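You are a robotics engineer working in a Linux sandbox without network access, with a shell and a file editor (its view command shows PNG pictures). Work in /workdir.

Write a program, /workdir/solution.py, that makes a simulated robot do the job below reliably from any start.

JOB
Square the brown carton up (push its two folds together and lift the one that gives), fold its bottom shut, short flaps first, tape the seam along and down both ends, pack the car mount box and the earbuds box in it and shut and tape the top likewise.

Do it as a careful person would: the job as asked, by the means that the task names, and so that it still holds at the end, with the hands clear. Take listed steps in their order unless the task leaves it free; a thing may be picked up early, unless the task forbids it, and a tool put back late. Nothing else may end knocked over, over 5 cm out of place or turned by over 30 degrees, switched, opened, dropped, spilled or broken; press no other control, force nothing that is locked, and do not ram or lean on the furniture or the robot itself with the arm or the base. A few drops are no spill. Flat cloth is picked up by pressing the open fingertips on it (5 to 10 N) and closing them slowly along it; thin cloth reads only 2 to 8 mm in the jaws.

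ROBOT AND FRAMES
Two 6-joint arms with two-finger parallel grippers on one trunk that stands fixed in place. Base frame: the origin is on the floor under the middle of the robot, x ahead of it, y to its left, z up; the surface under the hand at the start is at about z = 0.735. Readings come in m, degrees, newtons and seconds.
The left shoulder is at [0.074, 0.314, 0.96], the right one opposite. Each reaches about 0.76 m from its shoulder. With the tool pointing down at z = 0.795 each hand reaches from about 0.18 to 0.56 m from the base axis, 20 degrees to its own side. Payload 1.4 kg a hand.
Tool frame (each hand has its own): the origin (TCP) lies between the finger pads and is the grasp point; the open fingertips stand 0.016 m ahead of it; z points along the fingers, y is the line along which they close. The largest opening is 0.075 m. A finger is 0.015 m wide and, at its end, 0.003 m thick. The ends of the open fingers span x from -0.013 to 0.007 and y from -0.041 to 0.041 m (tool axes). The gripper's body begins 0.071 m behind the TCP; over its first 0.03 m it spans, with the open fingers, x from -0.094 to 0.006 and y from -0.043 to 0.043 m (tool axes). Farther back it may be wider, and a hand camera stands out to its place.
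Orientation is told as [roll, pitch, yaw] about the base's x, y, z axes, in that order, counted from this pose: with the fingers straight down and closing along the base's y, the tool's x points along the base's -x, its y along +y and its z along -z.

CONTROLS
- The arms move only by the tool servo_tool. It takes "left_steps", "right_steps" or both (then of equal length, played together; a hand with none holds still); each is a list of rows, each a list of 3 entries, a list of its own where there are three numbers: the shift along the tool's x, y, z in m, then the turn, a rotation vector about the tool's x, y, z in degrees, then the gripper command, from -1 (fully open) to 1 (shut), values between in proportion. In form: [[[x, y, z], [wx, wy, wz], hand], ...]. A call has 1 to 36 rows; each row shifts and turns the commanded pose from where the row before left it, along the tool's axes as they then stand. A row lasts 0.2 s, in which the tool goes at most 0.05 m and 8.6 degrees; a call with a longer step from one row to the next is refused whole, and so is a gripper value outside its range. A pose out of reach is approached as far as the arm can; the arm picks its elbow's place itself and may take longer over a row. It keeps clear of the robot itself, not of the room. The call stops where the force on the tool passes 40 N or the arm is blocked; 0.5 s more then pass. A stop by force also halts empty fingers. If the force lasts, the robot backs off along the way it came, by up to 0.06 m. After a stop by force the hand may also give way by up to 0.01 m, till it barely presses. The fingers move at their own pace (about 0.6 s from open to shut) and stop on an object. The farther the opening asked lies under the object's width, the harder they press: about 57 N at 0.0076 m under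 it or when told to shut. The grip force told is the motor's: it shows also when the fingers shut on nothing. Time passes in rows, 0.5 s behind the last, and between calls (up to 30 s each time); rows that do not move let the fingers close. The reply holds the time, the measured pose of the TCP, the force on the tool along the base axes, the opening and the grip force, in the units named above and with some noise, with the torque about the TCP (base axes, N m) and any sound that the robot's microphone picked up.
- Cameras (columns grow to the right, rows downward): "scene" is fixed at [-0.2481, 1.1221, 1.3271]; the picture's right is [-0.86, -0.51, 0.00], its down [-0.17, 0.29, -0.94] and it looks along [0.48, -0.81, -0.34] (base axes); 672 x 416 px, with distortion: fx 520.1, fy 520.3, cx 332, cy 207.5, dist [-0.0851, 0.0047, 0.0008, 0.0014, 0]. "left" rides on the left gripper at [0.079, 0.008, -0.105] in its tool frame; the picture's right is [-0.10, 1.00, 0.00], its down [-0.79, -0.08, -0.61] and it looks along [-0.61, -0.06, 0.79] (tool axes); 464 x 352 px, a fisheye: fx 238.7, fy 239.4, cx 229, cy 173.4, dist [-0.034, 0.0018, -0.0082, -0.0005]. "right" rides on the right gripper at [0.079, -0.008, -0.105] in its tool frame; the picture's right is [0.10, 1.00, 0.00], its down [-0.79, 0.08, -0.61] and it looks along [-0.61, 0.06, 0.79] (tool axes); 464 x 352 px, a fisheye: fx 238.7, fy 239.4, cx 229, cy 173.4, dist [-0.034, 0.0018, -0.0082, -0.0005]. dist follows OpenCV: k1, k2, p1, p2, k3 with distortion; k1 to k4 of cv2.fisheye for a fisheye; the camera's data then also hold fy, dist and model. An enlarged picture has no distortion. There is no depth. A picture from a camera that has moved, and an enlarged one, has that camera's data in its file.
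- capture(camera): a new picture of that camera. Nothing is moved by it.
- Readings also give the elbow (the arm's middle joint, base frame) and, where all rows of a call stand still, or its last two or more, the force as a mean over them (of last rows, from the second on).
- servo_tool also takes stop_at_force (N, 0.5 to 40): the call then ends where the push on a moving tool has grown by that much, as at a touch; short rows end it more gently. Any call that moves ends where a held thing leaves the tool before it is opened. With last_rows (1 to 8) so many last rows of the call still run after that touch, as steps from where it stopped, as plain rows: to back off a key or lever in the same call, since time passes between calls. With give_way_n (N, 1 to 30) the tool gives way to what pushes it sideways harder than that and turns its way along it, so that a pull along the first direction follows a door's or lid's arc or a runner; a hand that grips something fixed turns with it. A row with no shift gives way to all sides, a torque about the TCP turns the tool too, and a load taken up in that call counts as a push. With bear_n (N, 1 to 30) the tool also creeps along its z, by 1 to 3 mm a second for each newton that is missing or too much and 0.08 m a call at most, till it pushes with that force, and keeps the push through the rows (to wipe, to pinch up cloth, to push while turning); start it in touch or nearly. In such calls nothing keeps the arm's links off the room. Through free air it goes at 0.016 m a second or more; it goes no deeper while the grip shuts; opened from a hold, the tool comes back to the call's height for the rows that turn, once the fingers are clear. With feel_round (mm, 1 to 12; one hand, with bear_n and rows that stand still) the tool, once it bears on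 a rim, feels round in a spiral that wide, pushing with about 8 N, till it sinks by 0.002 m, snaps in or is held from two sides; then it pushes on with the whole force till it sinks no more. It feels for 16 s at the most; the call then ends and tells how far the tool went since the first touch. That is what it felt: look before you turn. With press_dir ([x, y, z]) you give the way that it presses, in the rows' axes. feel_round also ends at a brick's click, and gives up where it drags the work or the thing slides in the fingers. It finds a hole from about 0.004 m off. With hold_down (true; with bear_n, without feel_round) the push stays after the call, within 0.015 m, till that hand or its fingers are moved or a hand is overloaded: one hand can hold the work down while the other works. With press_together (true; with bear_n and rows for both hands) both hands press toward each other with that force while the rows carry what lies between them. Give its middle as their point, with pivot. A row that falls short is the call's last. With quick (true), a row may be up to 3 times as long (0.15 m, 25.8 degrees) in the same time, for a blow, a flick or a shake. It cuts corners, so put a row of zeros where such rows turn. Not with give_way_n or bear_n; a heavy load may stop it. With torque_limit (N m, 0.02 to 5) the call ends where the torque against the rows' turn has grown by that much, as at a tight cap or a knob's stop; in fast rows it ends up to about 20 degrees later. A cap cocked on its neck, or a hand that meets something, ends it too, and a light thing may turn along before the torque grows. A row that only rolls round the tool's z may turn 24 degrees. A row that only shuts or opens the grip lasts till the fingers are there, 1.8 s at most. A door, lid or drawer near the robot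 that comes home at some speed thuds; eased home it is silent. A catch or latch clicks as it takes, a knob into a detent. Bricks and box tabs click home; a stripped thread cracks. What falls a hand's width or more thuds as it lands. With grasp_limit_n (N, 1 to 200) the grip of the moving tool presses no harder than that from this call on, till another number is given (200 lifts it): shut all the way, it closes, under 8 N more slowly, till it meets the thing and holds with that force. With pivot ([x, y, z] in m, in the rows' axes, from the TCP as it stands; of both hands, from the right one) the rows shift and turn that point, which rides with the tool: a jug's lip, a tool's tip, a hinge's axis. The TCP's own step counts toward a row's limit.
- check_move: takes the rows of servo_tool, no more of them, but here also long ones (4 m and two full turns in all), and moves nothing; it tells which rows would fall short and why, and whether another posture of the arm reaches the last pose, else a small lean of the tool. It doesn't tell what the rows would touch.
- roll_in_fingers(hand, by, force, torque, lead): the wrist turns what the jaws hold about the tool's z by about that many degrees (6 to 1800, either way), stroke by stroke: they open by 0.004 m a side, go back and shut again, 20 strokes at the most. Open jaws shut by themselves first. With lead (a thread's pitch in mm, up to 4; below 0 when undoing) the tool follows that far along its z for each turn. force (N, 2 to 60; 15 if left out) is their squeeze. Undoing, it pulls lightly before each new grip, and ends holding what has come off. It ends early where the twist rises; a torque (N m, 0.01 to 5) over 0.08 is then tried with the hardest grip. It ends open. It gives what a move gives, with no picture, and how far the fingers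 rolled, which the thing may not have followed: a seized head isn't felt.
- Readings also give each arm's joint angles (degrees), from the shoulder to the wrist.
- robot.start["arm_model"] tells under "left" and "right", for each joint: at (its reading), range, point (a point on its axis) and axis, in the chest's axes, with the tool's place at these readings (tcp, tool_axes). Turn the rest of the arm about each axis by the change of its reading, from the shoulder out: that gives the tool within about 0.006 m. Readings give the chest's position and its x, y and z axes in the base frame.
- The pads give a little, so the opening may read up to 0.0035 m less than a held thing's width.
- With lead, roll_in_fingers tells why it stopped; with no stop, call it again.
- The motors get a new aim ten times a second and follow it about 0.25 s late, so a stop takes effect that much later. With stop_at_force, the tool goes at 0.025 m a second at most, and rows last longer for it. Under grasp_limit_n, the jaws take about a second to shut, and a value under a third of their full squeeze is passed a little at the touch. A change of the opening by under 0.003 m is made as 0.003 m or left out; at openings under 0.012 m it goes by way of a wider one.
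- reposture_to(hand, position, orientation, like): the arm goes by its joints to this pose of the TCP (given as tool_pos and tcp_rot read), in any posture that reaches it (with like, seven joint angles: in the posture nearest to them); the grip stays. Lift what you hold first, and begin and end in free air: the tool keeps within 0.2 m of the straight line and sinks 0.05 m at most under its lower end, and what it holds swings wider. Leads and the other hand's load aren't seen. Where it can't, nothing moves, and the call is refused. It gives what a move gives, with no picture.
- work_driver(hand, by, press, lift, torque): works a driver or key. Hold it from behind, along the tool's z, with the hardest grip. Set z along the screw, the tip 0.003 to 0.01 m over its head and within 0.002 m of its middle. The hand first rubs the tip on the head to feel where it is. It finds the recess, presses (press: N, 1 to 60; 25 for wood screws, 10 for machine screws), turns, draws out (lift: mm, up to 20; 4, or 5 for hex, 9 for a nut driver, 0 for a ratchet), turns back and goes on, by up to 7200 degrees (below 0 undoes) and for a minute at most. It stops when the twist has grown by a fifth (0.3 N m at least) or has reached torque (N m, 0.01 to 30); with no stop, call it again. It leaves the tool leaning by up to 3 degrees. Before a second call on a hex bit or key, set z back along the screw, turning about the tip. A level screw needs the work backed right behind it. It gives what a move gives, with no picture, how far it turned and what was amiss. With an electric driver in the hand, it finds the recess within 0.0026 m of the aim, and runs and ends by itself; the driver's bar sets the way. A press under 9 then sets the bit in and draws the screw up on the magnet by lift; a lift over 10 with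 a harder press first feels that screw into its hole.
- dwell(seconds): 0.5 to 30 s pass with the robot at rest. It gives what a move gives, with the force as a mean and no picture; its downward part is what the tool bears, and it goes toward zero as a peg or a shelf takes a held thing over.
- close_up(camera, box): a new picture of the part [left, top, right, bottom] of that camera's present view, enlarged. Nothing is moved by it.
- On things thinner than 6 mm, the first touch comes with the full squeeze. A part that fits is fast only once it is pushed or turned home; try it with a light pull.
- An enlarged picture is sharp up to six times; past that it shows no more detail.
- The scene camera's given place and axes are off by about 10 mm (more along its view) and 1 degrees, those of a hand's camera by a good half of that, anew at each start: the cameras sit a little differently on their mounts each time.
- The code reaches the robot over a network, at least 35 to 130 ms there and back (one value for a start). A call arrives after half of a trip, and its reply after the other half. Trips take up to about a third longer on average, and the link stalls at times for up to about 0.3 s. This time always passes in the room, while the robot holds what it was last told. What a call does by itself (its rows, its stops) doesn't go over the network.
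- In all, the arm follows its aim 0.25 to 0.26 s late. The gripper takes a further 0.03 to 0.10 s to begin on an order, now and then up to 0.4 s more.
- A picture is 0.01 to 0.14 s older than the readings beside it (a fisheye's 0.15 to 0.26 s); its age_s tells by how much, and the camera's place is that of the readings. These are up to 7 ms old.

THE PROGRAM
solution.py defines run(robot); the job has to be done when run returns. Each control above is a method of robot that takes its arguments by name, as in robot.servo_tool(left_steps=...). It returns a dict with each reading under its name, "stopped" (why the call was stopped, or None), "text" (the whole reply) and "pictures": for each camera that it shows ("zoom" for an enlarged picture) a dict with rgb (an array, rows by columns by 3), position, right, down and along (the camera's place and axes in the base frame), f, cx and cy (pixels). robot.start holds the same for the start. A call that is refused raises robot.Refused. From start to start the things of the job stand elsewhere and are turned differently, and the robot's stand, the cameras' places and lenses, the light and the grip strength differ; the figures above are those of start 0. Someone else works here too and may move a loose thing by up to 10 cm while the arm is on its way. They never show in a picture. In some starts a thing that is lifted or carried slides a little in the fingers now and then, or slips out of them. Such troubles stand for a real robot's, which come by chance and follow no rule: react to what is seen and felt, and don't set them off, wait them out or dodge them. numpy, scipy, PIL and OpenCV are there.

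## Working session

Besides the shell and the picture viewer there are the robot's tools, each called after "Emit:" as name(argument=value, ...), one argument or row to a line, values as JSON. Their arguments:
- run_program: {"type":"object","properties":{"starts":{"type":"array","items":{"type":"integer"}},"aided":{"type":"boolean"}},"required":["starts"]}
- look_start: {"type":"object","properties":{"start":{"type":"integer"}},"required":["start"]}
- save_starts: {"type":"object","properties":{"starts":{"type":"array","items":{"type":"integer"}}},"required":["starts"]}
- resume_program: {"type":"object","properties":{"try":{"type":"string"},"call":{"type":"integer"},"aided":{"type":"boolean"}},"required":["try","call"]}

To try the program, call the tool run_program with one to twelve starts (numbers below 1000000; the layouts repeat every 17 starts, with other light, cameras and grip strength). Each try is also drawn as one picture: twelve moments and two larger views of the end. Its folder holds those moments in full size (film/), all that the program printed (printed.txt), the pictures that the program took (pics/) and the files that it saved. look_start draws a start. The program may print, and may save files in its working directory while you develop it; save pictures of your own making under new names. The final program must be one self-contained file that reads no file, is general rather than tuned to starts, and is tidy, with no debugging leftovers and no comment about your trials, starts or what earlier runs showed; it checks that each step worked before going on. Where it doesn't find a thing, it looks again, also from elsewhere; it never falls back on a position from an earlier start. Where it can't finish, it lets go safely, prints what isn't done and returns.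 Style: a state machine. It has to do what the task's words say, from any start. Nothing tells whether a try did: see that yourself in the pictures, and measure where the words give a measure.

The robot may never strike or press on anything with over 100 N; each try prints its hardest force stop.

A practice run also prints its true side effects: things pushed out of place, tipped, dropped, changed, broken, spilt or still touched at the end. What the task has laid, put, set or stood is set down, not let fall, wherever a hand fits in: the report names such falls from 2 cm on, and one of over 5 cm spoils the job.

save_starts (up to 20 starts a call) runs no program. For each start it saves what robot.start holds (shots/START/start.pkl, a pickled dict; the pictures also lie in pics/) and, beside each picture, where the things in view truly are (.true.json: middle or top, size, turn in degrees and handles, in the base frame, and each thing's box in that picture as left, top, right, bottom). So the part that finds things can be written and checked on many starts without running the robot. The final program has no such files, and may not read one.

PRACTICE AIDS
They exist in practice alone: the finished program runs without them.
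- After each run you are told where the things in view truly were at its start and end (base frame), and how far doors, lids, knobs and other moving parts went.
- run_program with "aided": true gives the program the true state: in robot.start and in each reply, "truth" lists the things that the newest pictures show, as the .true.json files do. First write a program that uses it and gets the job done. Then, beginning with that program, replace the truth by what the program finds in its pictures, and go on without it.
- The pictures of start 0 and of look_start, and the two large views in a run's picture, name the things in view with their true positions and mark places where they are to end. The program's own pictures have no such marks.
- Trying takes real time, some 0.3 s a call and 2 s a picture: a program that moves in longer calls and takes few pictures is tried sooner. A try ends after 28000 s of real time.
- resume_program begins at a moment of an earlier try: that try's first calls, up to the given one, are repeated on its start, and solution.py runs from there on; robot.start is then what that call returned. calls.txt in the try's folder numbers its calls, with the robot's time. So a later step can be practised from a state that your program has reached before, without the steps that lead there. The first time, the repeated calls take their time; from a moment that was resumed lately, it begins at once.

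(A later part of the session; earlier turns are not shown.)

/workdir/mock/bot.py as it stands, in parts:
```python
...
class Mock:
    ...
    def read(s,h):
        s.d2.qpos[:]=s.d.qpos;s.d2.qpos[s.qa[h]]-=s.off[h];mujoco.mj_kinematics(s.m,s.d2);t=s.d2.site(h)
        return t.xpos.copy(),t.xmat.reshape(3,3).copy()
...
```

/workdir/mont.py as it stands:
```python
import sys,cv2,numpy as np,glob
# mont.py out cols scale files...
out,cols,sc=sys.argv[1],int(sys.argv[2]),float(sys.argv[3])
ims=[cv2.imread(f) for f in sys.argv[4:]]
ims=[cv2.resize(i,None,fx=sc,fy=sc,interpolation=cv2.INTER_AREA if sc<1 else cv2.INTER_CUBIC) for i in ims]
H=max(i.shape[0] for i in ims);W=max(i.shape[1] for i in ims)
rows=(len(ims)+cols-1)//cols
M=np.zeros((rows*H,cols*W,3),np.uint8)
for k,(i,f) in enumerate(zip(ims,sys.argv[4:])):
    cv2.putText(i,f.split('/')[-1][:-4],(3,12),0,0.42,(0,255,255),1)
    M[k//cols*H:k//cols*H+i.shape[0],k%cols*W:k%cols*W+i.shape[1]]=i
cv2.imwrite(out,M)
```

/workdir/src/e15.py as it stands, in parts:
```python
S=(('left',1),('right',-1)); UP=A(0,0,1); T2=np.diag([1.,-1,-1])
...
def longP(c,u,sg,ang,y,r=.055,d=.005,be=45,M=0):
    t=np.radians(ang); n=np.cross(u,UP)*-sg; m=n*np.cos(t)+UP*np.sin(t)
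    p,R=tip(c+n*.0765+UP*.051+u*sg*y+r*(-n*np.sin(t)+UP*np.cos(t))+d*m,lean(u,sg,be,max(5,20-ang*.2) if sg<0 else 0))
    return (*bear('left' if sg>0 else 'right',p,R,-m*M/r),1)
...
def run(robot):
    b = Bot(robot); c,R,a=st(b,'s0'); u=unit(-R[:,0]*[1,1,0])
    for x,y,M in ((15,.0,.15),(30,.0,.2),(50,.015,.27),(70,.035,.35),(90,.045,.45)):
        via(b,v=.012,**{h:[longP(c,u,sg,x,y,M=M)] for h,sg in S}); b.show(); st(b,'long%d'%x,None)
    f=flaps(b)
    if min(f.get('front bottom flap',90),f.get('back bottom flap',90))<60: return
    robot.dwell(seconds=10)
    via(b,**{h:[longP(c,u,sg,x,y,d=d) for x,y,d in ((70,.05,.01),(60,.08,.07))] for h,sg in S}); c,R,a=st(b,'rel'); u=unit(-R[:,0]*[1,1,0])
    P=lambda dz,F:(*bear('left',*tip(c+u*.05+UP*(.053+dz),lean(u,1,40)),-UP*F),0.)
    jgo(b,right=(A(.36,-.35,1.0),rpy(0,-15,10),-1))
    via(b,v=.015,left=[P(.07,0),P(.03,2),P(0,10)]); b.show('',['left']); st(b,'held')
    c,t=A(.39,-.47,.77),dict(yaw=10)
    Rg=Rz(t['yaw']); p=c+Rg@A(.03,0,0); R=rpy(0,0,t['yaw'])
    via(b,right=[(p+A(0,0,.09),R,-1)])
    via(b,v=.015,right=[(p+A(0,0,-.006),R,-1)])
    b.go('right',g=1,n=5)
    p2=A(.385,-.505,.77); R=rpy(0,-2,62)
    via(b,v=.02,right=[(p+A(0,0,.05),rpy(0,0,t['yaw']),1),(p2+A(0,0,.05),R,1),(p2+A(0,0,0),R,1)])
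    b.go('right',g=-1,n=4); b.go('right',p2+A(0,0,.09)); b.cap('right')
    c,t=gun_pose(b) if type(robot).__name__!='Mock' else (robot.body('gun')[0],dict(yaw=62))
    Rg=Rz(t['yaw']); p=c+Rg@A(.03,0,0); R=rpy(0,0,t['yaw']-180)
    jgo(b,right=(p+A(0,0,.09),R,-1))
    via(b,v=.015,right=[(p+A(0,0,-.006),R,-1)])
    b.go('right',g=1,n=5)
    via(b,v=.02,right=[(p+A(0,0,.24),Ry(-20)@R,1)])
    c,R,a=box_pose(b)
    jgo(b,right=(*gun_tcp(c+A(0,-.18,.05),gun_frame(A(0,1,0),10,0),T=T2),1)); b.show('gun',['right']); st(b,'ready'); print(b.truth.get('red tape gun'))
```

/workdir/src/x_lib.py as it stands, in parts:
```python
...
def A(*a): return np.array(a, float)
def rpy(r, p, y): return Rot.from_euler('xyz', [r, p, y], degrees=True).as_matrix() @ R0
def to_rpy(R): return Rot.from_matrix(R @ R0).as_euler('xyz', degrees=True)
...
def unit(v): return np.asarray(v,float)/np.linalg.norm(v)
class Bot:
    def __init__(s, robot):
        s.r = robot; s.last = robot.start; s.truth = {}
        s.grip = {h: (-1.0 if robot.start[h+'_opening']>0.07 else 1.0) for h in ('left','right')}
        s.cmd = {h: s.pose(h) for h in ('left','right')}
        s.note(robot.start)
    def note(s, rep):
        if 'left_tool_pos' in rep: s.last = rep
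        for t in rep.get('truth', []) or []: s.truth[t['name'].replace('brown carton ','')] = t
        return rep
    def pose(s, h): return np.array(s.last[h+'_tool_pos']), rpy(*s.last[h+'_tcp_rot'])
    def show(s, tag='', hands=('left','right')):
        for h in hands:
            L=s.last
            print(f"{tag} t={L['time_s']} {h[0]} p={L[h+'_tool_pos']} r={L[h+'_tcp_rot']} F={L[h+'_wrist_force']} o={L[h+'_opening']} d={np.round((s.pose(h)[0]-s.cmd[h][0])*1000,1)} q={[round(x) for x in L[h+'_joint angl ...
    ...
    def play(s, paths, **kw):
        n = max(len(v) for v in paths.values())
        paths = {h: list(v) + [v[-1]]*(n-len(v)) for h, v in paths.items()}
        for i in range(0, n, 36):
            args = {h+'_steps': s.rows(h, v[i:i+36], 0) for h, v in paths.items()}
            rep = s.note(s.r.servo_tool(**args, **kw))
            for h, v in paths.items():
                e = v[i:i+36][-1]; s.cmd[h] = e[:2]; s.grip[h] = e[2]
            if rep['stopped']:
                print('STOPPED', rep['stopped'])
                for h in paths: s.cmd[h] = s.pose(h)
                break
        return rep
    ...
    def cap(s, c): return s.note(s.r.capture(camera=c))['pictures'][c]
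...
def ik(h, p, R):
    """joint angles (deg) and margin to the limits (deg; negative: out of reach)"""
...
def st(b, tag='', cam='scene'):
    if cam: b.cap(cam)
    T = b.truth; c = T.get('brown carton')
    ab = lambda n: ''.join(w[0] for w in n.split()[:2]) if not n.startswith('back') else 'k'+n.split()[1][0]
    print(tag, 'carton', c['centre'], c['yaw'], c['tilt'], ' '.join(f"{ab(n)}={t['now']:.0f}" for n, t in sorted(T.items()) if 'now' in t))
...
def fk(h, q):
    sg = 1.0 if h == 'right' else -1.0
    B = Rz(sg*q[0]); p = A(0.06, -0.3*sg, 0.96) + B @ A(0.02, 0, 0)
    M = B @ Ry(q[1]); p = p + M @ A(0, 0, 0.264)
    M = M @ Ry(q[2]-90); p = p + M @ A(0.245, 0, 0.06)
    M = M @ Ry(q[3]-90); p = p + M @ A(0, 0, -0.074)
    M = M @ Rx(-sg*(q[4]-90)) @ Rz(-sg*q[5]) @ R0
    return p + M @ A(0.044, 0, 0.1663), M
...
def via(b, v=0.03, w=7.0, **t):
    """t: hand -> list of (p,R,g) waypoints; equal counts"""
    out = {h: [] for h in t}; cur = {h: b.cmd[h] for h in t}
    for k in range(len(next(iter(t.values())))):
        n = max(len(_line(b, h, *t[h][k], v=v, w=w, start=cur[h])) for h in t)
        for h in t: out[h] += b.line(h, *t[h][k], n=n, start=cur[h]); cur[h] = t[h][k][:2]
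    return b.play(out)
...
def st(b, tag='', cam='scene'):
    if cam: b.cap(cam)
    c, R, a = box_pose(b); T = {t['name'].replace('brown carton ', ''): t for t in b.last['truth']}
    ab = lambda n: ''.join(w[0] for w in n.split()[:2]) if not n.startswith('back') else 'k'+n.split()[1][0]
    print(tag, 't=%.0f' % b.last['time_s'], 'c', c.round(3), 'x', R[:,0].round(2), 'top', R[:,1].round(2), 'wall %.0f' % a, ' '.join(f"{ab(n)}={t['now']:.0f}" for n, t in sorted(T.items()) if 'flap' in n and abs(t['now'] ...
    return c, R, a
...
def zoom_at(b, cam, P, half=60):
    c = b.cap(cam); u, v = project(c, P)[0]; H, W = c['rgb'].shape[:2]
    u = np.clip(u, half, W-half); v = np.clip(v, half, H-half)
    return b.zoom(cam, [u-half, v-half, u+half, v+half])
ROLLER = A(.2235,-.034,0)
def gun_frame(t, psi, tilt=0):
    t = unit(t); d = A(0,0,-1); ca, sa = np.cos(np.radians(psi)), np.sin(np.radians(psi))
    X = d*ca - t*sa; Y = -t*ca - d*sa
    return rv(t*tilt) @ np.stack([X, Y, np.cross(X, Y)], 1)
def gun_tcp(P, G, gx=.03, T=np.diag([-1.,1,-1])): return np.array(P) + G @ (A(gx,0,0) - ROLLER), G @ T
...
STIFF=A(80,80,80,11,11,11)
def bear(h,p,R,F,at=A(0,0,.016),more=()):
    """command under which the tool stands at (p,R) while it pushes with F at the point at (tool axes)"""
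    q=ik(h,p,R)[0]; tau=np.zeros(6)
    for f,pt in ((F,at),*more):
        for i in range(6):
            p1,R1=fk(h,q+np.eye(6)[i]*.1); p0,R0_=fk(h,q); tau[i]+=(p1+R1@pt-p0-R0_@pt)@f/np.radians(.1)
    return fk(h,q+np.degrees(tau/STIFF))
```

Emit:
resume_program(
  try="025_start0",
  call=84,
  aided=true,
)

```text
start 0: the program ran to its end; ended at 161 s after 6 calls; force stops 0; side effects: carton back bottom is still touched; carton front bottom is still touched; picture: runs/026_start0/film.png
truly, at the start (base frame, m): brown carton middle [0.435, -0.01, 0.743], turned -90.0 degrees; car mount box middle [0.335, 0.272, 0.765], turned -138.0 degrees; brown carton inside top [0.39, -0.01, 0.819], turned -90.0 degrees; earbuds box middle [0.555, 0.281, 0.757], turned 176.0 degrees; red tape gun middle [0.479, -0.436, 0.77], turned 10.0 degrees; brown carton right bottom flap middle [0.35, -0.196, 0.745], turned to -0.0 degrees (shut 90.0, open 0.0); brown carton back bottom flap middle [0.346, -0.16, 0.752], turned to 0.0 degrees (shut 90.0, open 0.0); short pink lead middle [0.519, 0.688, 0.737]; brown carton back wall middle [0.435, -0.16, 0.752], turned to 178.0 degrees (shut 90.0, open 0.0); short blue lead middle [0.519, 0.773, 0.737]; narrow pink plug middle [0.602, 0.669, 0.739], turned -90.0 degrees; brown carton back top flap middle [0.524, -0.16, 0.752], turned to 0.0 degrees (shut 90.0, open 0.0); wide pink plug middle [0.601, 0.709, 0.739], turned -90.0 degrees; short white lead middle [0.519, 0.858, 0.737]; narrow blue plug middle [0.602, 0.754, 0.739], turned -90.0 degrees; wide blue plug middle [0.601, 0.794, 0.739], turned -90.0 degrees
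truly, at the end (base frame, m): brown carton middle [0.362, 0.038, 0.867], turned -93.0 degrees; car mount box middle [0.335, 0.273, 0.765], turned -138.0 degrees; brown carton inside top [0.439, 0.034, 0.912], turned -93.0 degrees; earbuds box middle [0.555, 0.281, 0.757], turned 176.0 degrees; brown carton back bottom flap middle [0.489, 0.025, 0.945], turned to 43.8 degrees (shut 90.0, open 0.0); brown carton front bottom flap middle [0.383, 0.037, 0.95], turned to 33.6 degrees (shut 90.0, open 0.0); brown carton right bottom flap middle [0.436, -0.043, 0.91], turned to 96.6 degrees (shut 90.0, open 0.0); brown carton left bottom flap middle [0.441, 0.105, 0.908], turned to 98.2 degrees (shut 90.0, open 0.0); brown carton back wall middle [0.515, 0.024, 0.867], turned to 92.6 degrees (shut 90.0, open 0.0); brown carton left wall middle [0.445, 0.143, 0.867], turned to 87.4 degrees (shut 90.0, open 0.0); brown carton right wall middle [0.433, -0.081, 0.867], turned to 87.4 degrees (shut 90.0, open 0.0); brown carton front top flap middle [0.36, 0.038, 0.779], turned to -1.9 degrees (shut 90.0, open 0.0); brown carton left top flap middle [0.444, 0.143, 0.782], turned to -0.0 degrees (shut 90.0, open 0.0); brown carton right top flap middle [0.432, -0.081, 0.782], turned to 0.0 degrees (shut 90.0, open 0.0); packing board middle [0.485, -0.085, 0.738], turned -90.0 degrees; carton leaflet middle [0.836, -0.123, 0.868], turned -89.0 degrees
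truly, parts that move: brown carton right bottom flap turns from 90 (shut) to 0 (open) degrees: -0 at the start, -0 to 159.3 on the way, 96.6 at the end; brown carton back bottom flap turns from 90 (shut) to 0 (open) degrees: 0 at the start, -1.5 to 43.8 on the way, 43.8 at the end; brown carton back wall turns from 90 (shut) to 0 (open) degrees: 178 at the start, 89.5 to 178 on the way, 92.6 at the end; brown carton back top flap turns from 90 (shut) to 0 (open) degrees: 0 at the start, 0 to 0 on the way, 0 at the end; brown carton left bottom flap turns from 90 (shut) to 0 (open) degrees: 42.1 at the start, 42.1 to 162 on the way, 98.2 at the end; brown carton right wall turns from 90 (shut) to 0 (open) degrees: 87.2 at the start, 86.2 to 90.5 on the way, 87.4 at the end; brown carton left wall turns from 90 (shut) to 0 (open) degrees: 87.2 at the start, 86.2 to 90.5 on the way, 87.4 at the end; brown carton front bottom flap turns from 90 (shut) to 0 (open) degrees: -1.5 at the start, -1.5 to 33.6 on the way, 33.6 at the end
s0 t=154 c [0.43  0.029 0.867] x [-0.01 -1.    0.  ] top [-0. -0. -1.] wall 87 kb=-1 fb=-1 ft=2 lb=107 rb=107
 t=156.4 l p=[0.3658, 0.0412, 0.9863] r=[0.8, -44.8, -90.7] F=[-8.3, 1.0, -1.0] o=0.0 d=[-12.7  -1.3   1. ] q=[30, 10, 0, 98, 46, 52, -52] 
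 t=156.4 r p=[0.5055, 0.0155, 0.982] r=[-24.5, -42.4, 105.4] F=[9.8, 1.8, 3.9] o=0.0 d=[28.9 -2.9  9.5] q=[30, 32, 0, 72, 36, 61, -55] 
long15 t=156 c [0.428 0.028 0.868] x [-0.04 -1.    0.  ] top [-0.01  0.   -1.  ] wall 90 kb=9 fb=11 ft=1 lb=98 rb=97
 t=157.4 l p=[0.3746, 0.0408, 0.9832] r=[-1.0, -44.8, -89.2] F=[-8.4, 1.0, -0.2] o=0.0 d=[-19.3  -4.    6.1] q=[29, 13, 0, 95, 47, 52, -52] 
 t=157.4 r p=[0.4998, 0.0155, 0.9801] r=[-23.0, -42.6, 104.0] F=[6.5, -0.3, 2.7] o=0.0 d=[42.6 -0.5 19. ] q=[30, 32, 0, 73, 36, 61, -54] 
long30 t=157 c [0.43  0.028 0.867] x [-0.04 -1.    0.  ] top [-0. -0. -1.] wall 90 kb=14 fb=17 lb=98 rb=97
 t=158.6 l p=[0.3806, 0.0425, 0.9795] r=[-2.0, -47.2, -90.9] F=[-10.5, -1.0, 2.9] o=0.0 d=[-26.5 -21.   21.1] q=[27, 15, 0, 94, 48, 48, -56] 
 t=158.6 r p=[0.4845, 0.0146, 0.9739] r=[-20.1, -44.8, 103.0] F=[10.3, 3.6, 6.2] o=0.0 d=[47.3 18.8 32.6] q=[30, 30, 0, 78, 34, 58, -53] 
long50 t=159 c [0.431 0.028 0.867] x [-0.04 -1.    0.  ] top [-0. -0. -1.] wall 90 kb=27 fb=22 lb=98 rb=97
 t=159.9 l p=[0.3876, 0.0612, 0.9629] r=[-6.4, -47.5, -87.2] F=[-7.9, -2.6, 6.0] o=0.0 d=[-21.2 -26.1  29.7] q=[23, 17, 0, 94, 50, 45, -59] 
 t=159.9 r p=[0.4792, -0.0053, 0.9584] r=[-16.4, -45.2, 100.3] F=[7.0, 3.4, 5.7] o=0.0 d=[51.1 24.6 39.2] q=[28, 28, 0, 82, 34, 56, -54] 
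long70 t=160 c [0.436 0.031 0.867] x [-0.05 -1.    0.  ] top [-0. -0. -1.] wall 87 kb=42 fb=32 lb=98 rb=97
 t=161.1 l p=[0.378, 0.0746, 0.9417] r=[-11.8, -46.4, -82.9] F=[-7.4, -3.1, 9.2] o=0.0 d=[-17.7 -26.6  37.1] q=[22, 18, 0, 98, 51, 44, -61] 
 t=161.1 r p=[0.4892, -0.0161, 0.9445] r=[-19.6, -45.2, 102.0] F=[7.0, 4.1, 7.6] o=0.0 d=[58.  30.1 49.4] q=[26, 28, 0, 86, 29, 56, -56] 
long90 t=161 c [0.439 0.031 0.867] x [-0.05 -1.    0.  ] top [-0. -0. -1.] wall 87 kb=44 fb=34 ft=-2 lb=98 rb=97
```

```bash
cd /workdir; cat > src/s5.py <<'E'
exec(open('src/x_lib.py').read())
import re,glob
from scipy.optimize import nnls
rows=[];rhs=[]
for f in sorted(glob.glob('runs/0[2][2-6]*/printed.txt')):
    for l in open(f):
        m=re.search(r' ([lr]) p=(\[.*?\]) r=(\[.*?\]) F=(\[.*?\]) o=(\S+) d=\[(.*?)\]',l)
        if not m or float(m[5])>.01: continue
        h='left' if m[1]=='l' else 'right';p=np.array(eval(m[2]));R=rpy(*eval(m[3]));F=np.array(eval(m[4]));d=np.array(m[6].split(),float)/1000
        if np.linalg.norm(d)>.075 or np.linalg.norm(d)<.015: continue
        q=ik(h,p,R)[0];J=np.stack([(fk(h,q+np.eye(6)[i]*.1)[0]-fk(h,q)[0])/np.radians(.1) for i in range(6)],1)
        rows.append(J*(J.T@F));rhs.append(d)
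Am=np.vstack(rows);y=np.concatenate(rhs);print(len(rows))
G=np.array([[1,1,1,0,0,0],[0,0,0,1,1,1]]).T
for GG in (G,np.eye(6)):
    x=nnls(Am@GG,y)[0];print(1/np.maximum(x,1e-6),np.std(Am@GG@x-y),np.std(y))
print(np.std(Am@(1/STIFF)-y))
E
python3 src/s5.py; python3 -c "
import pickle;S=pickle.load(open('shots/0/start.pkl','rb'));print(S.keys());print(S['text'][-1500:])"
```

```text
25
[80.2923 28.5516] 0.010104539229449774 0.02007426717632967
[134.6514  58.8295 433.8522  23.8636   9.2709  14.5603] 0.007903607354994997 0.02007426717632967
0.015418720165780544
dict_keys(['stopped', 'text', 'time_s', 'left_tool_pos', 'left_tcp_rot', 'left_wrist_force', 'left_torque', 'left_opening', 'left_finger_force', 'left_joint angles', 'left_elbow', 'right_tool_pos', 'right_tcp_rot', 'right_wrist_force', 'right_torque', 'right_opening', 'right_finger_force', 'right_joint angles', 'right_elbow', 'chest position', 'chest axes', 'pictures', 'arm_model'])
time_s: 0.0
left_tool_pos: [0.2773, 0.5748, 0.9569]
left_tcp_rot: [1.7, 0.1, 0.3]
left_wrist_force: [0.3, 0.1, 0.1]
left_torque: [0.01, -0.02, 0.01]
left_opening: 0.0751
left_finger_force: 0.1
left_joint angles: [-45.9, 22.8, 0.0, 82.4, 73.6, 91.3, -45.6]
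left_elbow: [0.145, 0.388, 1.2031]
right_tool_pos: [0.2887, -0.4207, 0.9529]
right_tcp_rot: [-1.1, 0.6, -0.5]
right_wrist_force: [0.2, -0.4, 0.1]
right_torque: [-0.01, 0.01, -0.01]
right_opening: 0.0751
right_finger_force: 0.0
right_joint angles: [-23.3, 6.2, 0.0, 104.3, 69.6, 91.2, -22.8]
right_elbow: [0.1049, -0.3188, 1.222]
chest position: [-0.0001, -0.0002, 0.9601]
chest axes: [[1.0, 0.0, 0.0], [0.0, 1.0, 0.0], [0.0, 0.0, 1.0]]
```

```bash
cd /workdir; python3 - <<'E'
s=open('src/x_lib.py').read()
s=s.replace("""            if rep['stopped']:
                print('STOPPED'""","""            if type(s.r).__name__ != 'Mock':
                open('log.txt','a').write(repr(dict(t=rep['time_s'],text=rep['text'][:0],**{h:dict(cmd=s.cmd[h][0].tolist(),rot=to_rpy(s.cmd[h][1]).tolist(),g=s.grip[h],**{k:rep[h+'_'+k] for k in ('tool_pos','tcp_rot','wrist_force','torque','opening','joint angles')}) for h in s.cmd}))+'\\n')
            if rep['stopped']:
                print('STOPPED'""")
s=s.replace("""        s.note(robot.start)
""","""        for L in globals().get('RESUME', []):
            if all(np.allclose(L[h]['tool_pos'], s.pose(h)[0], atol=.002) for h in s.cmd):
                for h in s.cmd: s.cmd[h] = (np.array(L[h]['cmd']), rpy(*L[h]['rot'])); s.grip[h] = L[h]['g']
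        s.note(robot.start)
""")
open('src/x_lib.py','w').write(s)
s=open('src/e15.py').read()
s=s.replace("""    for x,y,M in ((15,.0,.15),(30,.0,.2),(50,.015,.27),(70,.035,.35),(90,.045,.45)):
        via(b,v=.012,**{h:[longP(c,u,sg,x,y,M=M)] for h,sg in S}); b.show(); st(b,'long%d'%x,None)
""","""    def ang(h,sg):
        p,R=b.pose(h); d=p+R[:,2]*.016-c-UP*.051; n=np.cross(u,UP)*-sg; return np.degrees(np.arctan2(.0765-d@n,d[2]))+4
    for k in range(9):
        x={h:min(90,max(15,ang(h,sg)+15)) for h,sg in S}
        via(b,v=.015,**{h:[longP(c,u,sg,x[h],.045*max(0,x[h]-30)/60,r=.06,M=.5+.01*k)] for h,sg in S}); st(b,'long%d %d'%(x['left'],x['right']),None)
        if min(x.values())==90: break
    b.show()
""")
open('src/e15.py','w').write(s)
E
cat > mk.sh <<'E'
#!/bin/bash
# mk.sh script [run dir whose log restores the commanded poses]
cd /workdir; cat src/x_lib.py > solution.py
if [ -n "$2" ]; then (echo "RESUME=["; sed 's/$/,/' $(find runs/$2* -name log.txt); echo "]") >> solution.py; fi
cat $1 >> solution.py
E
./mk.sh src/e15.py
```

```text
(no output)
```

Emit:
resume_program(
  try="025_start0",
  call=84,
  aided=true,
)

```text
start 0: the program ran to its end; ended at 165 s after 10 calls; force stops 0; side effects: carton back bottom is still touched; carton front bottom is still touched; picture: runs/027_start0/film.png
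truly, at the start (base frame, m): brown carton middle [0.435, -0.01, 0.743], turned -90.0 degrees; car mount box middle [0.335, 0.272, 0.765], turned -138.0 degrees; brown carton inside top [0.39, -0.01, 0.819], turned -90.0 degrees; earbuds box middle [0.555, 0.281, 0.757], turned 176.0 degrees; red tape gun middle [0.479, -0.436, 0.77], turned 10.0 degrees; brown carton right bottom flap middle [0.35, -0.196, 0.745], turned to -0.0 degrees (shut 90.0, open 0.0); brown carton back bottom flap middle [0.346, -0.16, 0.752], turned to 0.0 degrees (shut 90.0, open 0.0); short pink lead middle [0.519, 0.688, 0.737]; brown carton back wall middle [0.435, -0.16, 0.752], turned to 178.0 degrees (shut 90.0, open 0.0); short blue lead middle [0.519, 0.773, 0.737]; narrow pink plug middle [0.602, 0.669, 0.739], turned -90.0 degrees; brown carton back top flap middle [0.524, -0.16, 0.752], turned to 0.0 degrees (shut 90.0, open 0.0); wide pink plug middle [0.601, 0.709, 0.739], turned -90.0 degrees; short white lead middle [0.519, 0.858, 0.737]; narrow blue plug middle [0.602, 0.754, 0.739], turned -90.0 degrees; wide blue plug middle [0.601, 0.794, 0.739], turned -90.0 degrees
truly, at the end (base frame, m): brown carton middle [0.363, 0.039, 0.867], turned -92.0 degrees; car mount box middle [0.335, 0.273, 0.765], turned -138.0 degrees; brown carton inside top [0.44, 0.035, 0.912], turned -92.0 degrees; earbuds box middle [0.555, 0.281, 0.757], turned 176.0 degrees; brown carton front bottom flap middle [0.392, 0.037, 0.944], turned to 46.8 degrees (shut 90.0, open 0.0); brown carton right bottom flap middle [0.439, -0.042, 0.909], turned to 96.6 degrees (shut 90.0, open 0.0); brown carton back bottom flap middle [0.479, 0.028, 0.92], turned to 86.9 degrees (shut 90.0, open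 0.0); brown carton left bottom flap middle [0.442, 0.106, 0.908], turned to 98.2 degrees (shut 90.0, open 0.0); brown carton back wall middle [0.517, 0.026, 0.867], turned to 92.4 degrees (shut 90.0, open 0.0); brown carton right wall middle [0.435, -0.079, 0.867], turned to 87.6 degrees (shut 90.0, open 0.0); brown carton left wall middle [0.445, 0.144, 0.867], turned to 87.6 degrees (shut 90.0, open 0.0); brown carton right top flap middle [0.435, -0.079, 0.782], turned to 0.0 degrees (shut 90.0, open 0.0); brown carton back top flap middle [0.51, 0.026, 0.778], turned to 8.9 degrees (shut 90.0, open 0.0); brown carton front top flap middle [0.363, 0.039, 0.779], turned to -0.7 degrees (shut 90.0, open 0.0); brown carton left top flap middle [0.444, 0.144, 0.782], turned to -0.0 degrees (shut 90.0, open 0.0); packing board middle [0.485, -0.085, 0.738], turned -90.0 degrees
truly, parts that move: brown carton right bottom flap turns from 90 (shut) to 0 (open) degrees: -0 at the start, -0 to 107.3 on the way, 96.6 at the end; brown carton back bottom flap turns from 90 (shut) to 0 (open) degrees: 0 at the start, -1.4 to 86.9 on the way, 86.9 at the end; brown carton back wall turns from 90 (shut) to 0 (open) degrees: 178 at the start, 87.9 to 178 on the way, 92.4 at the end; brown carton back top flap turns from 90 (shut) to 0 (open) degrees: 0 at the start, 0 to 10.1 on the way, 8.9 at the end; brown carton front bottom flap turns from 90 (shut) to 0 (open) degrees: -1.4 at the start, -1.4 to 46.8 on the way, 46.8 at the end; brown carton left bottom flap turns from 90 (shut) to 0 (open) degrees: 106.9 at the start, 98.2 to 106.9 on the way, 98.2 at the end; brown carton right wall turns from 90 (shut) to 0 (open) degrees: 87.3 at the start, 87.3 to 92.1 on the way,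 87.6 at the end; brown carton left wall turns from 90 (shut) to 0 (open) degrees: 87.3 at the start, 87.3 to 92.1 on the way, 87.6 at the end
s0 t=154 c [0.431 0.029 0.867] x [-0.01 -1.   -0.  ] top [ 0.  0. -1.] wall 87 kb=-1 kt=1 fb=-1 ft=2 lb=107 rb=107
long15 15 t=157 c [0.435 0.028 0.869] x [-0.03 -1.    0.01] top [-0.01 -0.01 -1.  ] wall 92 kb=32 kt=5 fb=15 ft=1 lb=98 rb=97
long42 45 t=158 c [0.434 0.028 0.867] x [-0.03 -1.    0.  ] top [ 0. -0. -1.] wall 91 kb=36 kt=6 fb=20 lb=98 rb=97
long48 56 t=159 c [0.434 0.028 0.867] x [-0.03 -1.    0.  ] top [-0.  0. -1.] wall 90 kb=46 kt=6 fb=28 lb=98 rb=97
long54 67 t=160 c [0.437 0.032 0.867] x [-0.03 -1.    0.  ] top [-0.  0. -1.] wall 87 kb=72 kt=7 fb=35 lb=98 rb=97
long63 90 t=161 c [0.441 0.032 0.867] x [-0.04 -1.   -0.  ] top [-0.01  0.   -1.  ] wall 88 kb=84 kt=10 fb=43 ft=-2 lb=98 rb=97
long73 90 t=162 c [0.442 0.032 0.867] x [-0.04 -1.   -0.  ] top [-0.  0. -1.] wall 88 kb=84 kt=10 fb=43 ft=-2 lb=98 rb=97
long74 90 t=163 c [0.44  0.032 0.867] x [-0.04 -1.   -0.  ] top [-0.  0. -1.] wall 88 kb=86 kt=9 fb=45 ft=-1 lb=98 rb=97
long75 90 t=164 c [0.44  0.032 0.867] x [-0.04 -1.    0.  ] top [-0.01  0.   -1.  ] wall 88 kb=86 kt=9 fb=46 lb=98 rb=97
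long75 90 t=165 c [0.44  0.032 0.867] x [-0.04 -1.    0.  ] top [-0.  0. -1.] wall 88 kb=87 kt=9 fb=47 lb=98 rb=97
 t=164.9 l p=[0.4003, 0.062, 0.9578] r=[-4.4, -47.0, -88.5] F=[-3.6, -3.3, 9.7] o=0.0 d=[-10.7 -31.4  41.2] q=[23, 19, 0, 93, 49, 46, -60] 
 t=164.9 r p=[0.4642, -0.0234, 0.9268] r=[-10.9, -43.6, 95.3] F=[3.7, 3.7, 7.6] o=0.0 d=[41.9 26.5 37.8] q=[27, 28, 0, 89, 33, 56, -54]
```

```bash
cd /workdir; find runs/027_start0 -name log.txt; tail -2 runs/027_start0/calls.txt; sed -i 's/M=.5+.01\*k/M=.62+.03*k/; s/if min(x.values())==90: break/if min(flaps(b).get(n+" bottom flap",90) for n in ("front","back"))>84: break/' src/e15.py; sed -i 's/P(.03,2),P(0,10)/P(.03,4),P(0,15)/' src/e15.py; ./mk.sh src/e15.py 027
```

```text
runs/027_start0/log.txt
93 164.1 s servo_tool
94 164.9 s servo_tool
```

Emit:
resume_program(
  try="027_start0",
  call=94,
  aided=true,
)

```text
start 0: the program ran to its end; ended at 221 s after 25 calls; force stops 0; side effects: carton back bottom is still touched; carton front bottom is still touched; tape gun is still touched; picture: runs/028_start0/film.png
truly, at the start (base frame, m): brown carton middle [0.435, -0.01, 0.743], turned -90.0 degrees; car mount box middle [0.335, 0.272, 0.765], turned -138.0 degrees; brown carton inside top [0.39, -0.01, 0.819], turned -90.0 degrees; earbuds box middle [0.555, 0.281, 0.757], turned 176.0 degrees; red tape gun middle [0.479, -0.436, 0.77], turned 10.0 degrees; brown carton right bottom flap middle [0.35, -0.196, 0.745], turned to -0.0 degrees (shut 90.0, open 0.0); brown carton back bottom flap middle [0.346, -0.16, 0.752], turned to 0.0 degrees (shut 90.0, open 0.0); short pink lead middle [0.519, 0.688, 0.737]; brown carton back wall middle [0.435, -0.16, 0.752],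 turned to 178.0 degrees (shut 90.0, open 0.0); short blue lead middle [0.519, 0.773, 0.737]; narrow pink plug middle [0.602, 0.669, 0.739], turned -90.0 degrees; brown carton back top flap middle [0.524, -0.16, 0.752], turned to 0.0 degrees (shut 90.0, open 0.0); wide pink plug middle [0.601, 0.709, 0.739], turned -90.0 degrees; short white lead middle [0.519, 0.858, 0.737]; narrow blue plug middle [0.602, 0.754, 0.739], turned -90.0 degrees; wide blue plug middle [0.601, 0.794, 0.739], turned -90.0 degrees
truly, at the end (base frame, m): brown carton middle [0.359, 0.04, 0.867], turned -93.0 degrees; car mount box middle [0.335, 0.273, 0.765], turned -138.0 degrees; brown carton inside top [0.436, 0.036, 0.912], turned -93.0 degrees; earbuds box middle [0.555, 0.281, 0.757], turned 176.0 degrees; brown carton left bottom flap middle [0.438, 0.107, 0.909], turned to 98.1 degrees (shut 90.0, open 0.0); brown carton front bottom flap middle [0.397, 0.038, 0.919], turned to 88.3 degrees (shut 90.0, open 0.0); brown carton left wall middle [0.442, 0.144, 0.867], turned to 87.5 degrees (shut 90.0, open 0.0); brown carton back bottom flap middle [0.474, 0.027, 0.918], turned to 90.5 degrees (shut 90.0, open 0.0); red tape gun middle [0.419, -0.169, 1.036], turned -96.0 degrees; brown carton back wall middle [0.512, 0.025, 0.867], turned to 92.5 degrees (shut 90.0, open 0.0); brown carton right bottom flap middle [0.433, -0.041, 0.91], turned to 96.6 degrees (shut 90.0, open 0.0); brown carton left top flap middle [0.442, 0.144, 0.782], turned to -0.0 degrees (shut 90.0, open 0.0); brown carton front top flap middle [0.359, 0.04, 0.779], turned to -0.2 degrees (shut 90.0, open 0.0); brown carton back top flap middle [0.51, 0.025, 0.779], turned to 2.7 degrees (shut 90.0, open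 0.0); brown carton right wall middle [0.43, -0.079, 0.867], turned to 87.5 degrees (shut 90.0, open 0.0); brown carton right top flap middle [0.43, -0.079, 0.782], turned to 0.0 degrees (shut 90.0, open 0.0)
truly, parts that move: brown carton right bottom flap turns from 90 (shut) to 0 (open) degrees: -0 at the start, -0 to 107.3 on the way, 96.6 at the end; brown carton back bottom flap turns from 90 (shut) to 0 (open) degrees: 0 at the start, -1.4 to 90.5 on the way, 90.5 at the end; brown carton back wall turns from 90 (shut) to 0 (open) degrees: 178 at the start, 87.9 to 178 on the way, 92.5 at the end; brown carton back top flap turns from 90 (shut) to 0 (open) degrees: 0 at the start, 0 to 13.4 on the way, 2.7 at the end; brown carton front bottom flap turns from 90 (shut) to 0 (open) degrees: -1.4 at the start, -1.4 to 90.5 on the way, 88.3 at the end; brown carton left bottom flap turns from 90 (shut) to 0 (open) degrees: 106.9 at the start, 98.1 to 106.9 on the way, 98.1 at the end; brown carton right wall turns from 90 (shut) to 0 (open) degrees: 87.3 at the start, 87.3 to 92.1 on the way, 87.5 at the end; brown carton left wall turns from 90 (shut) to 0 (open) degrees: 87.3 at the start, 87.3 to 92.1 on the way, 87.5 at the end
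s0 t=165 c [0.44  0.032 0.867] x [-0.04 -1.    0.  ] top [-0.  0. -1.] wall 88 kb=87 kt=9 fb=47 lb=98 rb=97
long69 90 t=166 c [0.447 0.032 0.866] x [-0.04 -1.    0.  ] top [-0.01  0.   -1.  ] wall 87 kb=90 kt=13 fb=52 ft=-4 lb=98 rb=97
long78 90 t=167 c [0.447 0.032 0.866] x [-0.05 -1.    0.  ] top [-0.01  0.   -1.  ] wall 87 kb=90 kt=13 fb=52 ft=-4 lb=98 rb=97
long79 90 t=168 c [0.447 0.032 0.866] x [-0.05 -1.    0.  ] top [-0.01  0.   -1.  ] wall 87 kb=90 kt=13 fb=58 ft=-4 lb=98 rb=97
long84 90 t=169 c [0.447 0.032 0.866] x [-0.05 -1.    0.  ] top [-0.01  0.   -1.  ] wall 87 kb=90 kt=13 fb=79 ft=-4 lb=98 rb=97
long90 90 t=170 c [0.44  0.033 0.867] x [-0.05 -1.   -0.  ] top [-0.  0. -1.] wall 87 kb=90 kt=8 fb=90 ft=1 lb=98 rb=97
 t=169.8 l p=[0.4238, 0.093, 0.9294] r=[-3.0, -43.3, -89.7] F=[-0.9, 0.6, 9.1] o=0.0 d=[ 17.8 -19.7  39.6] q=[19, 24, 0, 91, 52, 48, -67] 
 t=169.8 r p=[0.4625, -0.0242, 0.9226] r=[-8.3, -43.0, 92.0] F=[-2.6, -0.5, 8.9] o=0.0 d=[41.3 29.7 47.2] q=[27, 28, 0, 88, 34, 57, -52] 
rel t=183 c [0.434 0.033 0.867] x [-0.05 -1.    0.  ] top [ 0. -0. -1.] wall 87 kb=53 kt=2 fb=53 ft=2 lb=98 rb=97
 t=189.2 l p=[0.4349, 0.0966, 0.9316] r=[-2.0, -38.3, -91.1] F=[2.8, 1.1, 15.8] o=0.0377 d=[ 22.9 -23.1  50.4] q=[20, 27, 0, 84, 57, 53, -68] 
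held t=189 c [0.435 0.033 0.867] x [-0.05 -1.   -0.  ] top [-0.  0. -1.] wall 88 kb=90 kt=3 fb=88 lb=98 rb=97
gun t=220.9 r p=[0.4389, -0.1406, 1.08] r=[-66.7, -76.3, 67.1] F=[4.0, 2.6, -3.1] o=0.0218 d=[  3.1   6.5 -33.8] q=[38, -13, 0, 133, -23, 128, -8] 
ready t=221 c [0.436 0.032 0.867] x [-0.05 -1.    0.  ] top [ 0.  0. -1.] wall 88 kb=90 kt=3 fb=88 lb=98 rb=97
{'name': 'red tape gun', 'centre': [0.419, -0.169, 1.036], 'size': [0.307, 0.125, 0.058], 'yaw': -96.0, 'tilt': 89, 'foot_top_z': [0.873, 1.199], 'handles': [[0.421, -0.133, 1.124]]}
```

```bash
cd /workdir; tail -1 runs/028_start0/calls.txt
cat > src/e16.py <<'E'
UP=A(0,0,1); T2=np.diag([1.,-1,-1]); AT=A(.1935,.034,-.018)
def roller(b):
    t={t['name']:t for t in b.last['truth']}.get('red tape gun')
    if not t: return None
    h=np.array(t['handles'][0]); d=np.array(t['centre'])-h; psi=np.degrees(np.arctan2(-d[1],-d[2]))-10.9
    G=gun_frame(A(0,1,0),psi); return (h+G@ROLLER+A(d[0]*2.3,0,0)).round(3),round(psi),t['tilt']
def run(robot):
    b = Bot(robot); c,R,a=st(b,'s0'); u=unit(-R[:,0]*[1,1,0]); e=c-u*.114+UP*.053; print(e,roller(b))
    def G(s,z,psi,Fs=0,Fz=0):
        p,Rr=gun_tcp(e+u*s+UP*z+A(.018,-.004,.019),gun_frame(u,psi),T=T2)
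        return (*bear('right',p,Rr,u*Fs-UP*Fz,AT),1)
    def rep(tag): b.cap('right'); b.show(tag,['right']); print('   ',roller(b),[t['name'] for t in b.last['truth'] if 'carton' not in t['name'] and 'lead' not in t['name'] and 'plug' not in t['name']]); st(b,'   ',None)
    via(b,v=.012,right=[G(-.035,-.04,8),G(-.012,-.04,8,4)]); rep('wall')
    via(b,v=.006,right=[G(-.012,-.005,8,4)]); rep('up')
    via(b,v=.006,right=[G(-.008,.008,10,3,2),G(0,.012,12,2,5),G(.03,.012,15,2,6),G(.06,.012,15,2,6)]); rep('top'); print(b.last['text'][-600:])
    zoom_at(b,'left',e+u*.02,70); zoom_at(b,'scene',e+u*.05,50); zoom_at(b,'right',e+u*.02,70)
E
./mk.sh src/e16.py 028
```

```text
119 221.1 s capture
```

Emit:
resume_program(
  try="028_start0",
  call=119,
  aided=true,
)

```text
start 0: the program ran to its end; ended at 231 s after 13 calls; force stops 0; side effects: carton back bottom is still touched; carton front bottom is still touched; tape gun is still touched; picture: runs/029_start0/film.png
truly, at the start (base frame, m): brown carton middle [0.435, -0.01, 0.743], turned -90.0 degrees; car mount box middle [0.335, 0.272, 0.765], turned -138.0 degrees; brown carton inside top [0.39, -0.01, 0.819], turned -90.0 degrees; earbuds box middle [0.555, 0.281, 0.757], turned 176.0 degrees; red tape gun middle [0.479, -0.436, 0.77], turned 10.0 degrees; brown carton right bottom flap middle [0.35, -0.196, 0.745], turned to -0.0 degrees (shut 90.0, open 0.0); brown carton back bottom flap middle [0.346, -0.16, 0.752], turned to 0.0 degrees (shut 90.0, open 0.0); short pink lead middle [0.519, 0.688, 0.737]; brown carton back wall middle [0.435, -0.16, 0.752], turned to 178.0 degrees (shut 90.0, open 0.0); short blue lead middle [0.519, 0.773, 0.737]; narrow pink plug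 middle [0.602, 0.669, 0.739], turned -90.0 degrees; brown carton back top flap middle [0.524, -0.16, 0.752], turned to 0.0 degrees (shut 90.0, open 0.0); wide pink plug middle [0.601, 0.709, 0.739], turned -90.0 degrees; short white lead middle [0.519, 0.858, 0.737]; narrow blue plug middle [0.602, 0.754, 0.739], turned -90.0 degrees; wide blue plug middle [0.601, 0.794, 0.739], turned -90.0 degrees
truly, at the end (base frame, m): brown carton middle [0.359, 0.04, 0.867], turned -93.0 degrees; car mount box middle [0.335, 0.273, 0.765], turned -138.0 degrees; brown carton inside top [0.436, 0.036, 0.912], turned -93.0 degrees; earbuds box middle [0.555, 0.281, 0.757], turned 176.0 degrees; brown carton left bottom flap middle [0.439, 0.107, 0.909], turned to 98.1 degrees (shut 90.0, open 0.0); brown carton front bottom flap middle [0.398, 0.038, 0.919], turned to 88.3 degrees (shut 90.0, open 0.0); brown carton left wall middle [0.442, 0.145, 0.867], turned to 87.6 degrees (shut 90.0, open 0.0); brown carton back bottom flap middle [0.474, 0.028, 0.918], turned to 90.5 degrees (shut 90.0, open 0.0); red tape gun middle [0.426, -0.071, 1.043], turned -106.0 degrees; brown carton back wall middle [0.513, 0.026, 0.867], turned to 92.4 degrees (shut 90.0, open 0.0); brown carton left top flap middle [0.442, 0.145, 0.782], turned to -0.0 degrees (shut 90.0, open 0.0); brown carton front top flap middle [0.359, 0.04, 0.779], turned to -0.2 degrees (shut 90.0, open 0.0); packing board middle [0.485, -0.085, 0.738], turned -90.0 degrees
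truly, parts that move: brown carton right bottom flap turns from 90 (shut) to 0 (open) degrees: -0 at the start, -0 to 96.6 on the way, 96.6 at the end; brown carton back bottom flap turns from 90 (shut) to 0 (open) degrees: 0 at the start, 0 to 90.5 on the way, 90.5 at the end; brown carton back wall turns from 90 (shut) to 0 (open) degrees: 178 at the start, 92.4 to 178 on the way, 92.4 at the end; brown carton back top flap turns from 90 (shut) to 0 (open) degrees: 0 at the start, 0 to 2.5 on the way, 2.5 at the end; brown carton front bottom flap turns from 90 (shut) to 0 (open) degrees: 46.8 at the start, 46.8 to 90.5 on the way, 88.3 at the end; brown carton left bottom flap turns from 90 (shut) to 0 (open) degrees: 98.2 at the start, 98.1 to 98.2 on the way, 98.1 at the end; brown carton right wall turns from 90 (shut) to 0 (open) degrees: 87.6 at the start, 87.4 to 87.6 on the way, 87.6 at the end; brown carton left wall turns from 90 (shut) to 0 (open) degrees: 87.6 at the start, 87.4 to 87.6 on the way, 87.6 at the end
s0 t=221 c [0.436 0.033 0.867] x [-0.05 -1.   -0.  ] top [-0.  0. -1.] wall 88 kb=90 fb=88 lb=98 rb=97
[ 0.4296 -0.0813  0.9203] (array([ 0.416, -0.144,  0.898]), 11, 89)
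wall t=223.5 r p=[0.445, -0.098, 1.0653] r=[-69.9, -80.4, 67.4] F=[-0.1, -3.5, -4.4] o=0.0218 d=[ -0.8 -16.  -48.3] q=[44, -3, 0, 130, -32, 137, -6] 
    (array([ 0.425, -0.09 ,  0.882]), 8, 91) ['car mount box', 'earbuds box', 'red tape gun', 'packing board']
    t=224 c [0.436 0.033 0.867] x [-0.05 -1.   -0.  ] top [-0.  0. -1.] wall 88 kb=90 fb=88 lb=98 rb=97
up t=225.5 r p=[0.4498, -0.0941, 1.0914] r=[-68.1, -79.0, 65.6] F=[-0.8, -2.8, -7.7] o=0.0218 d=[  4.3 -11.8 -56.2] q=[44, -4, 0, 124, -24, 137, -6] 
    (array([ 0.424, -0.089,  0.908]), 9, 90) ['car mount box', 'earbuds box', 'red tape gun', 'packing board']
    t=226 c [0.436 0.033 0.867] x [-0.05 -1.   -0.  ] top [-0.  0. -1.] wall 88 kb=90 fb=88 lb=98 rb=97
top t=230.1 r p=[0.4552, -0.0285, 1.0797] r=[-75.5, -59.9, 69.2] F=[-2.2, -8.0, -4.3] o=0.0218 d=[  4.6 -32.1 -37.6] q=[53, 13, 0, 104, -13, 150, -17] 
    (array([ 0.408, -0.086,  0.903]), 27, 86) ['car mount box', 'earbuds box', 'red tape gun', 'packing board']
    t=230 c [0.436 0.033 0.867] x [-0.05 -1.   -0.  ] top [-0.  0. -1.] wall 88 kb=90 fb=88 lb=98 rb=97
er_force: 0.0
left_joint angles: [19.3, 27.0, 0.0, 84.6, 56.4, 53.0, -68.5]
left_elbow: [0.1921, 0.2539, 1.1949]
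right_tool_pos: [0.4552, -0.0285, 1.0797]
right_tcp_rot: [-75.5, -59.9, 69.2]
right_wrist_force: [-2.2, -8.0, -4.3]
right_torque: [-0.68, -0.09, 0.1]
right_opening: 0.0218
right_finger_force: 57.1
right_joint angles: [52.8, 13.1, 0.0, 104.5, -12.9, 150.1, -16.6]
right_elbow: [0.1079, -0.2368, 1.2171]
right joints allow a turn about the tool's z of: [130.0, -100.0]
chest position: [-0.0003, -0.0003, 0.9601]
chest axes: [[1.0, 0.0, 0.0002], [0.0, 1.0, 0.0001], [-0.0002, -0.0001, 1.0]]
```

```bash
cd /workdir; ls runs/029_start0/pics; python3 mont.py v/a.png 3 1.0 $(ls runs/029_start0/pics/*zoom.png) $(ls runs/029_start0/pics/*right.png | head -3)
```

```text
153_scene.json
153_scene.png
154_scene.json
154_scene.png
156_right.json
156_right.png
158_right.json
158_right.png
160_right.json
160_right.png
161_left.json
161_left.png
162_zoom.json
162_zoom.png
163_scene.json
163_scene.png
164_zoom.json
164_zoom.png
165_right.json
165_right.png
166_zoom.json
166_zoom.png
```

View /workdir/v/a.png

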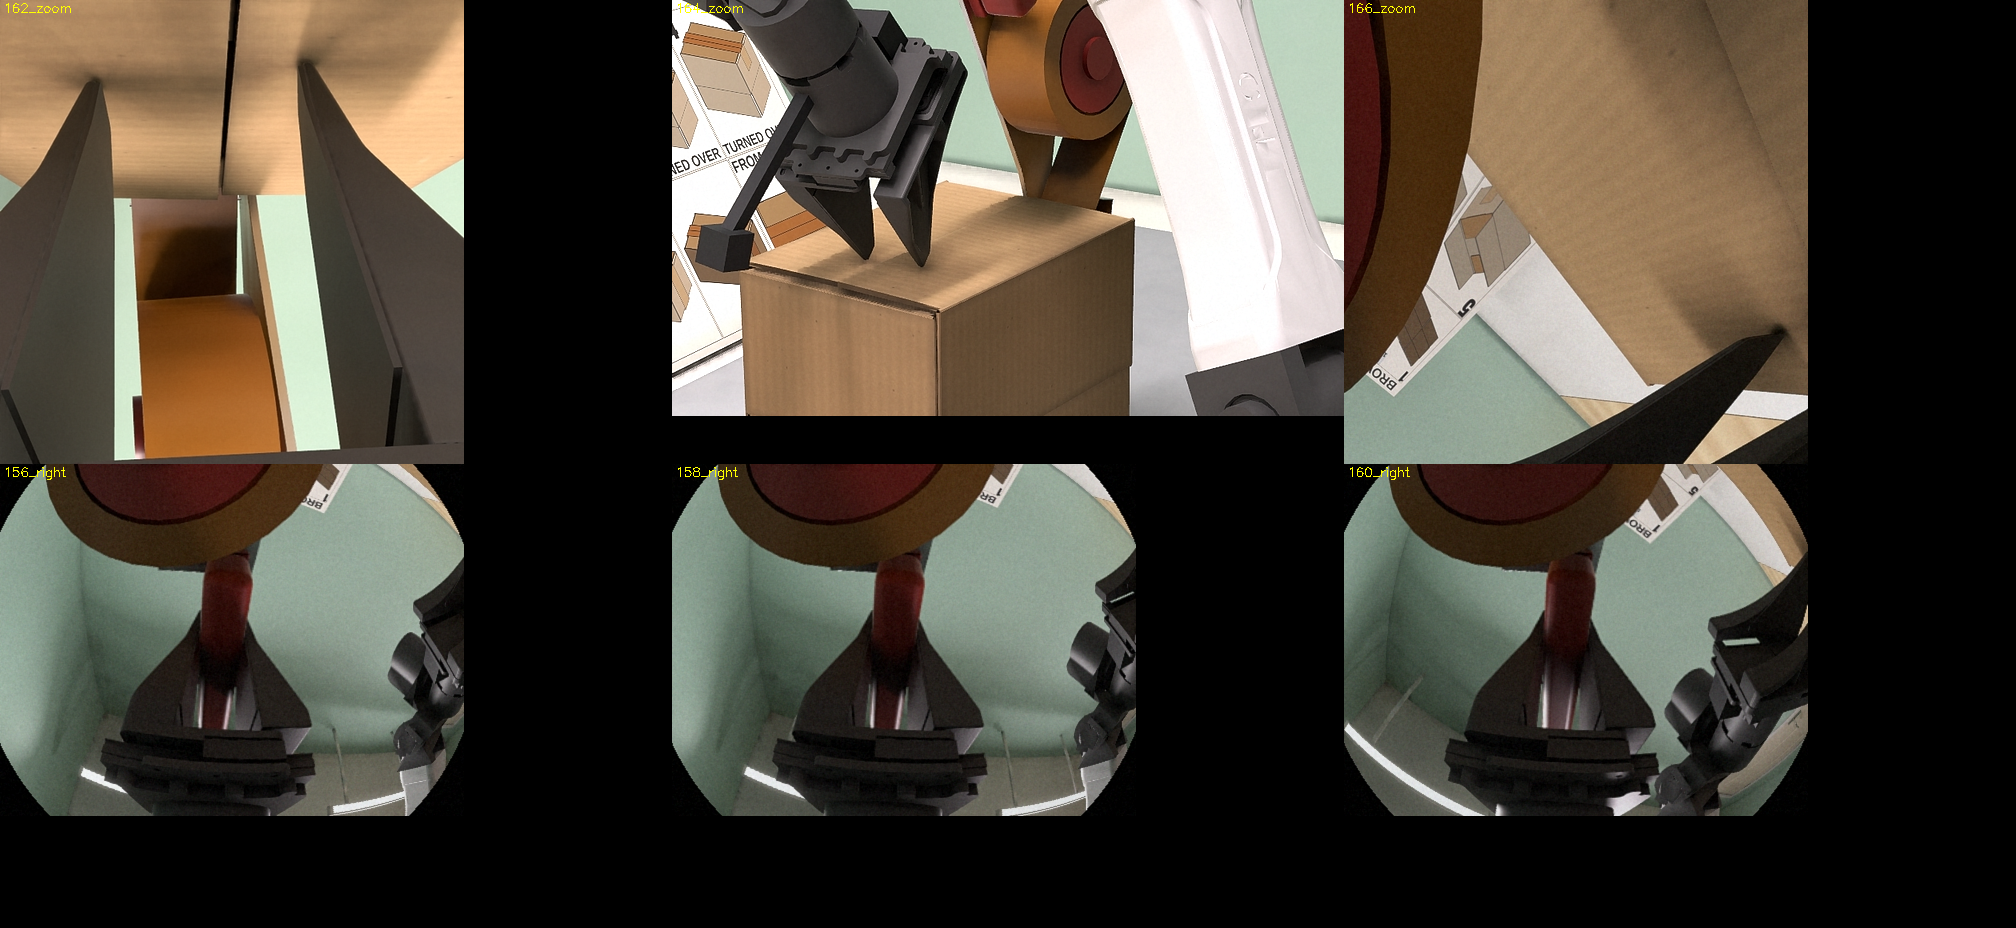

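```bash
cd /workdir; tail -13 runs/029_start0/calls.txt | tr '\n' ';'; python3 - <<'E'
s=open('src/e16.py').read()
i=s.index("    via(b,v=.012,right=[G(-.035"); j=s.index("    zoom_at(b,'left'")
s=s[:i]+"""    via(b,v=.012,right=[G(-.035,-.04,8),G(-.012,-.04,8,4)]); rep('wall')
    via(b,v=.006,right=[G(-.012,.025,8,4,-2)]); rep('up')
    via(b,v=.006,right=[G(.015,.025,10,2,-1),G(.02,.012,12,2,6)]); rep('top')
    via(b,v=.006,right=[G(.06,.012,12,3,6)]); rep('along')
"""+"    zoom_at(b,'left',e+u*.02,70); zoom_at(b,'scene',e+u*.05,50)\n"
s=s.replace("A(.018,-.004,.019)","A(.027,-.004,.019)").replace("b.cap('right'); ","")
s=s.replace("; st(b,'   ',None)","")
open('src/e16.py','w').write(s)
E
./mk.sh src/e16.py 028
```

```text
120 221.2 s capture;121 223.5 s servo_tool;122 223.6 s capture;123 225.5 s servo_tool;124 225.6 s capture;125 230.1 s servo_tool;126 230.2 s capture;127 230.3 s capture;128 230.5 s close_up;129 230.6 s capture;130 230.8 s close_up;131 230.9 s capture;132 231.1 s close_up;
```

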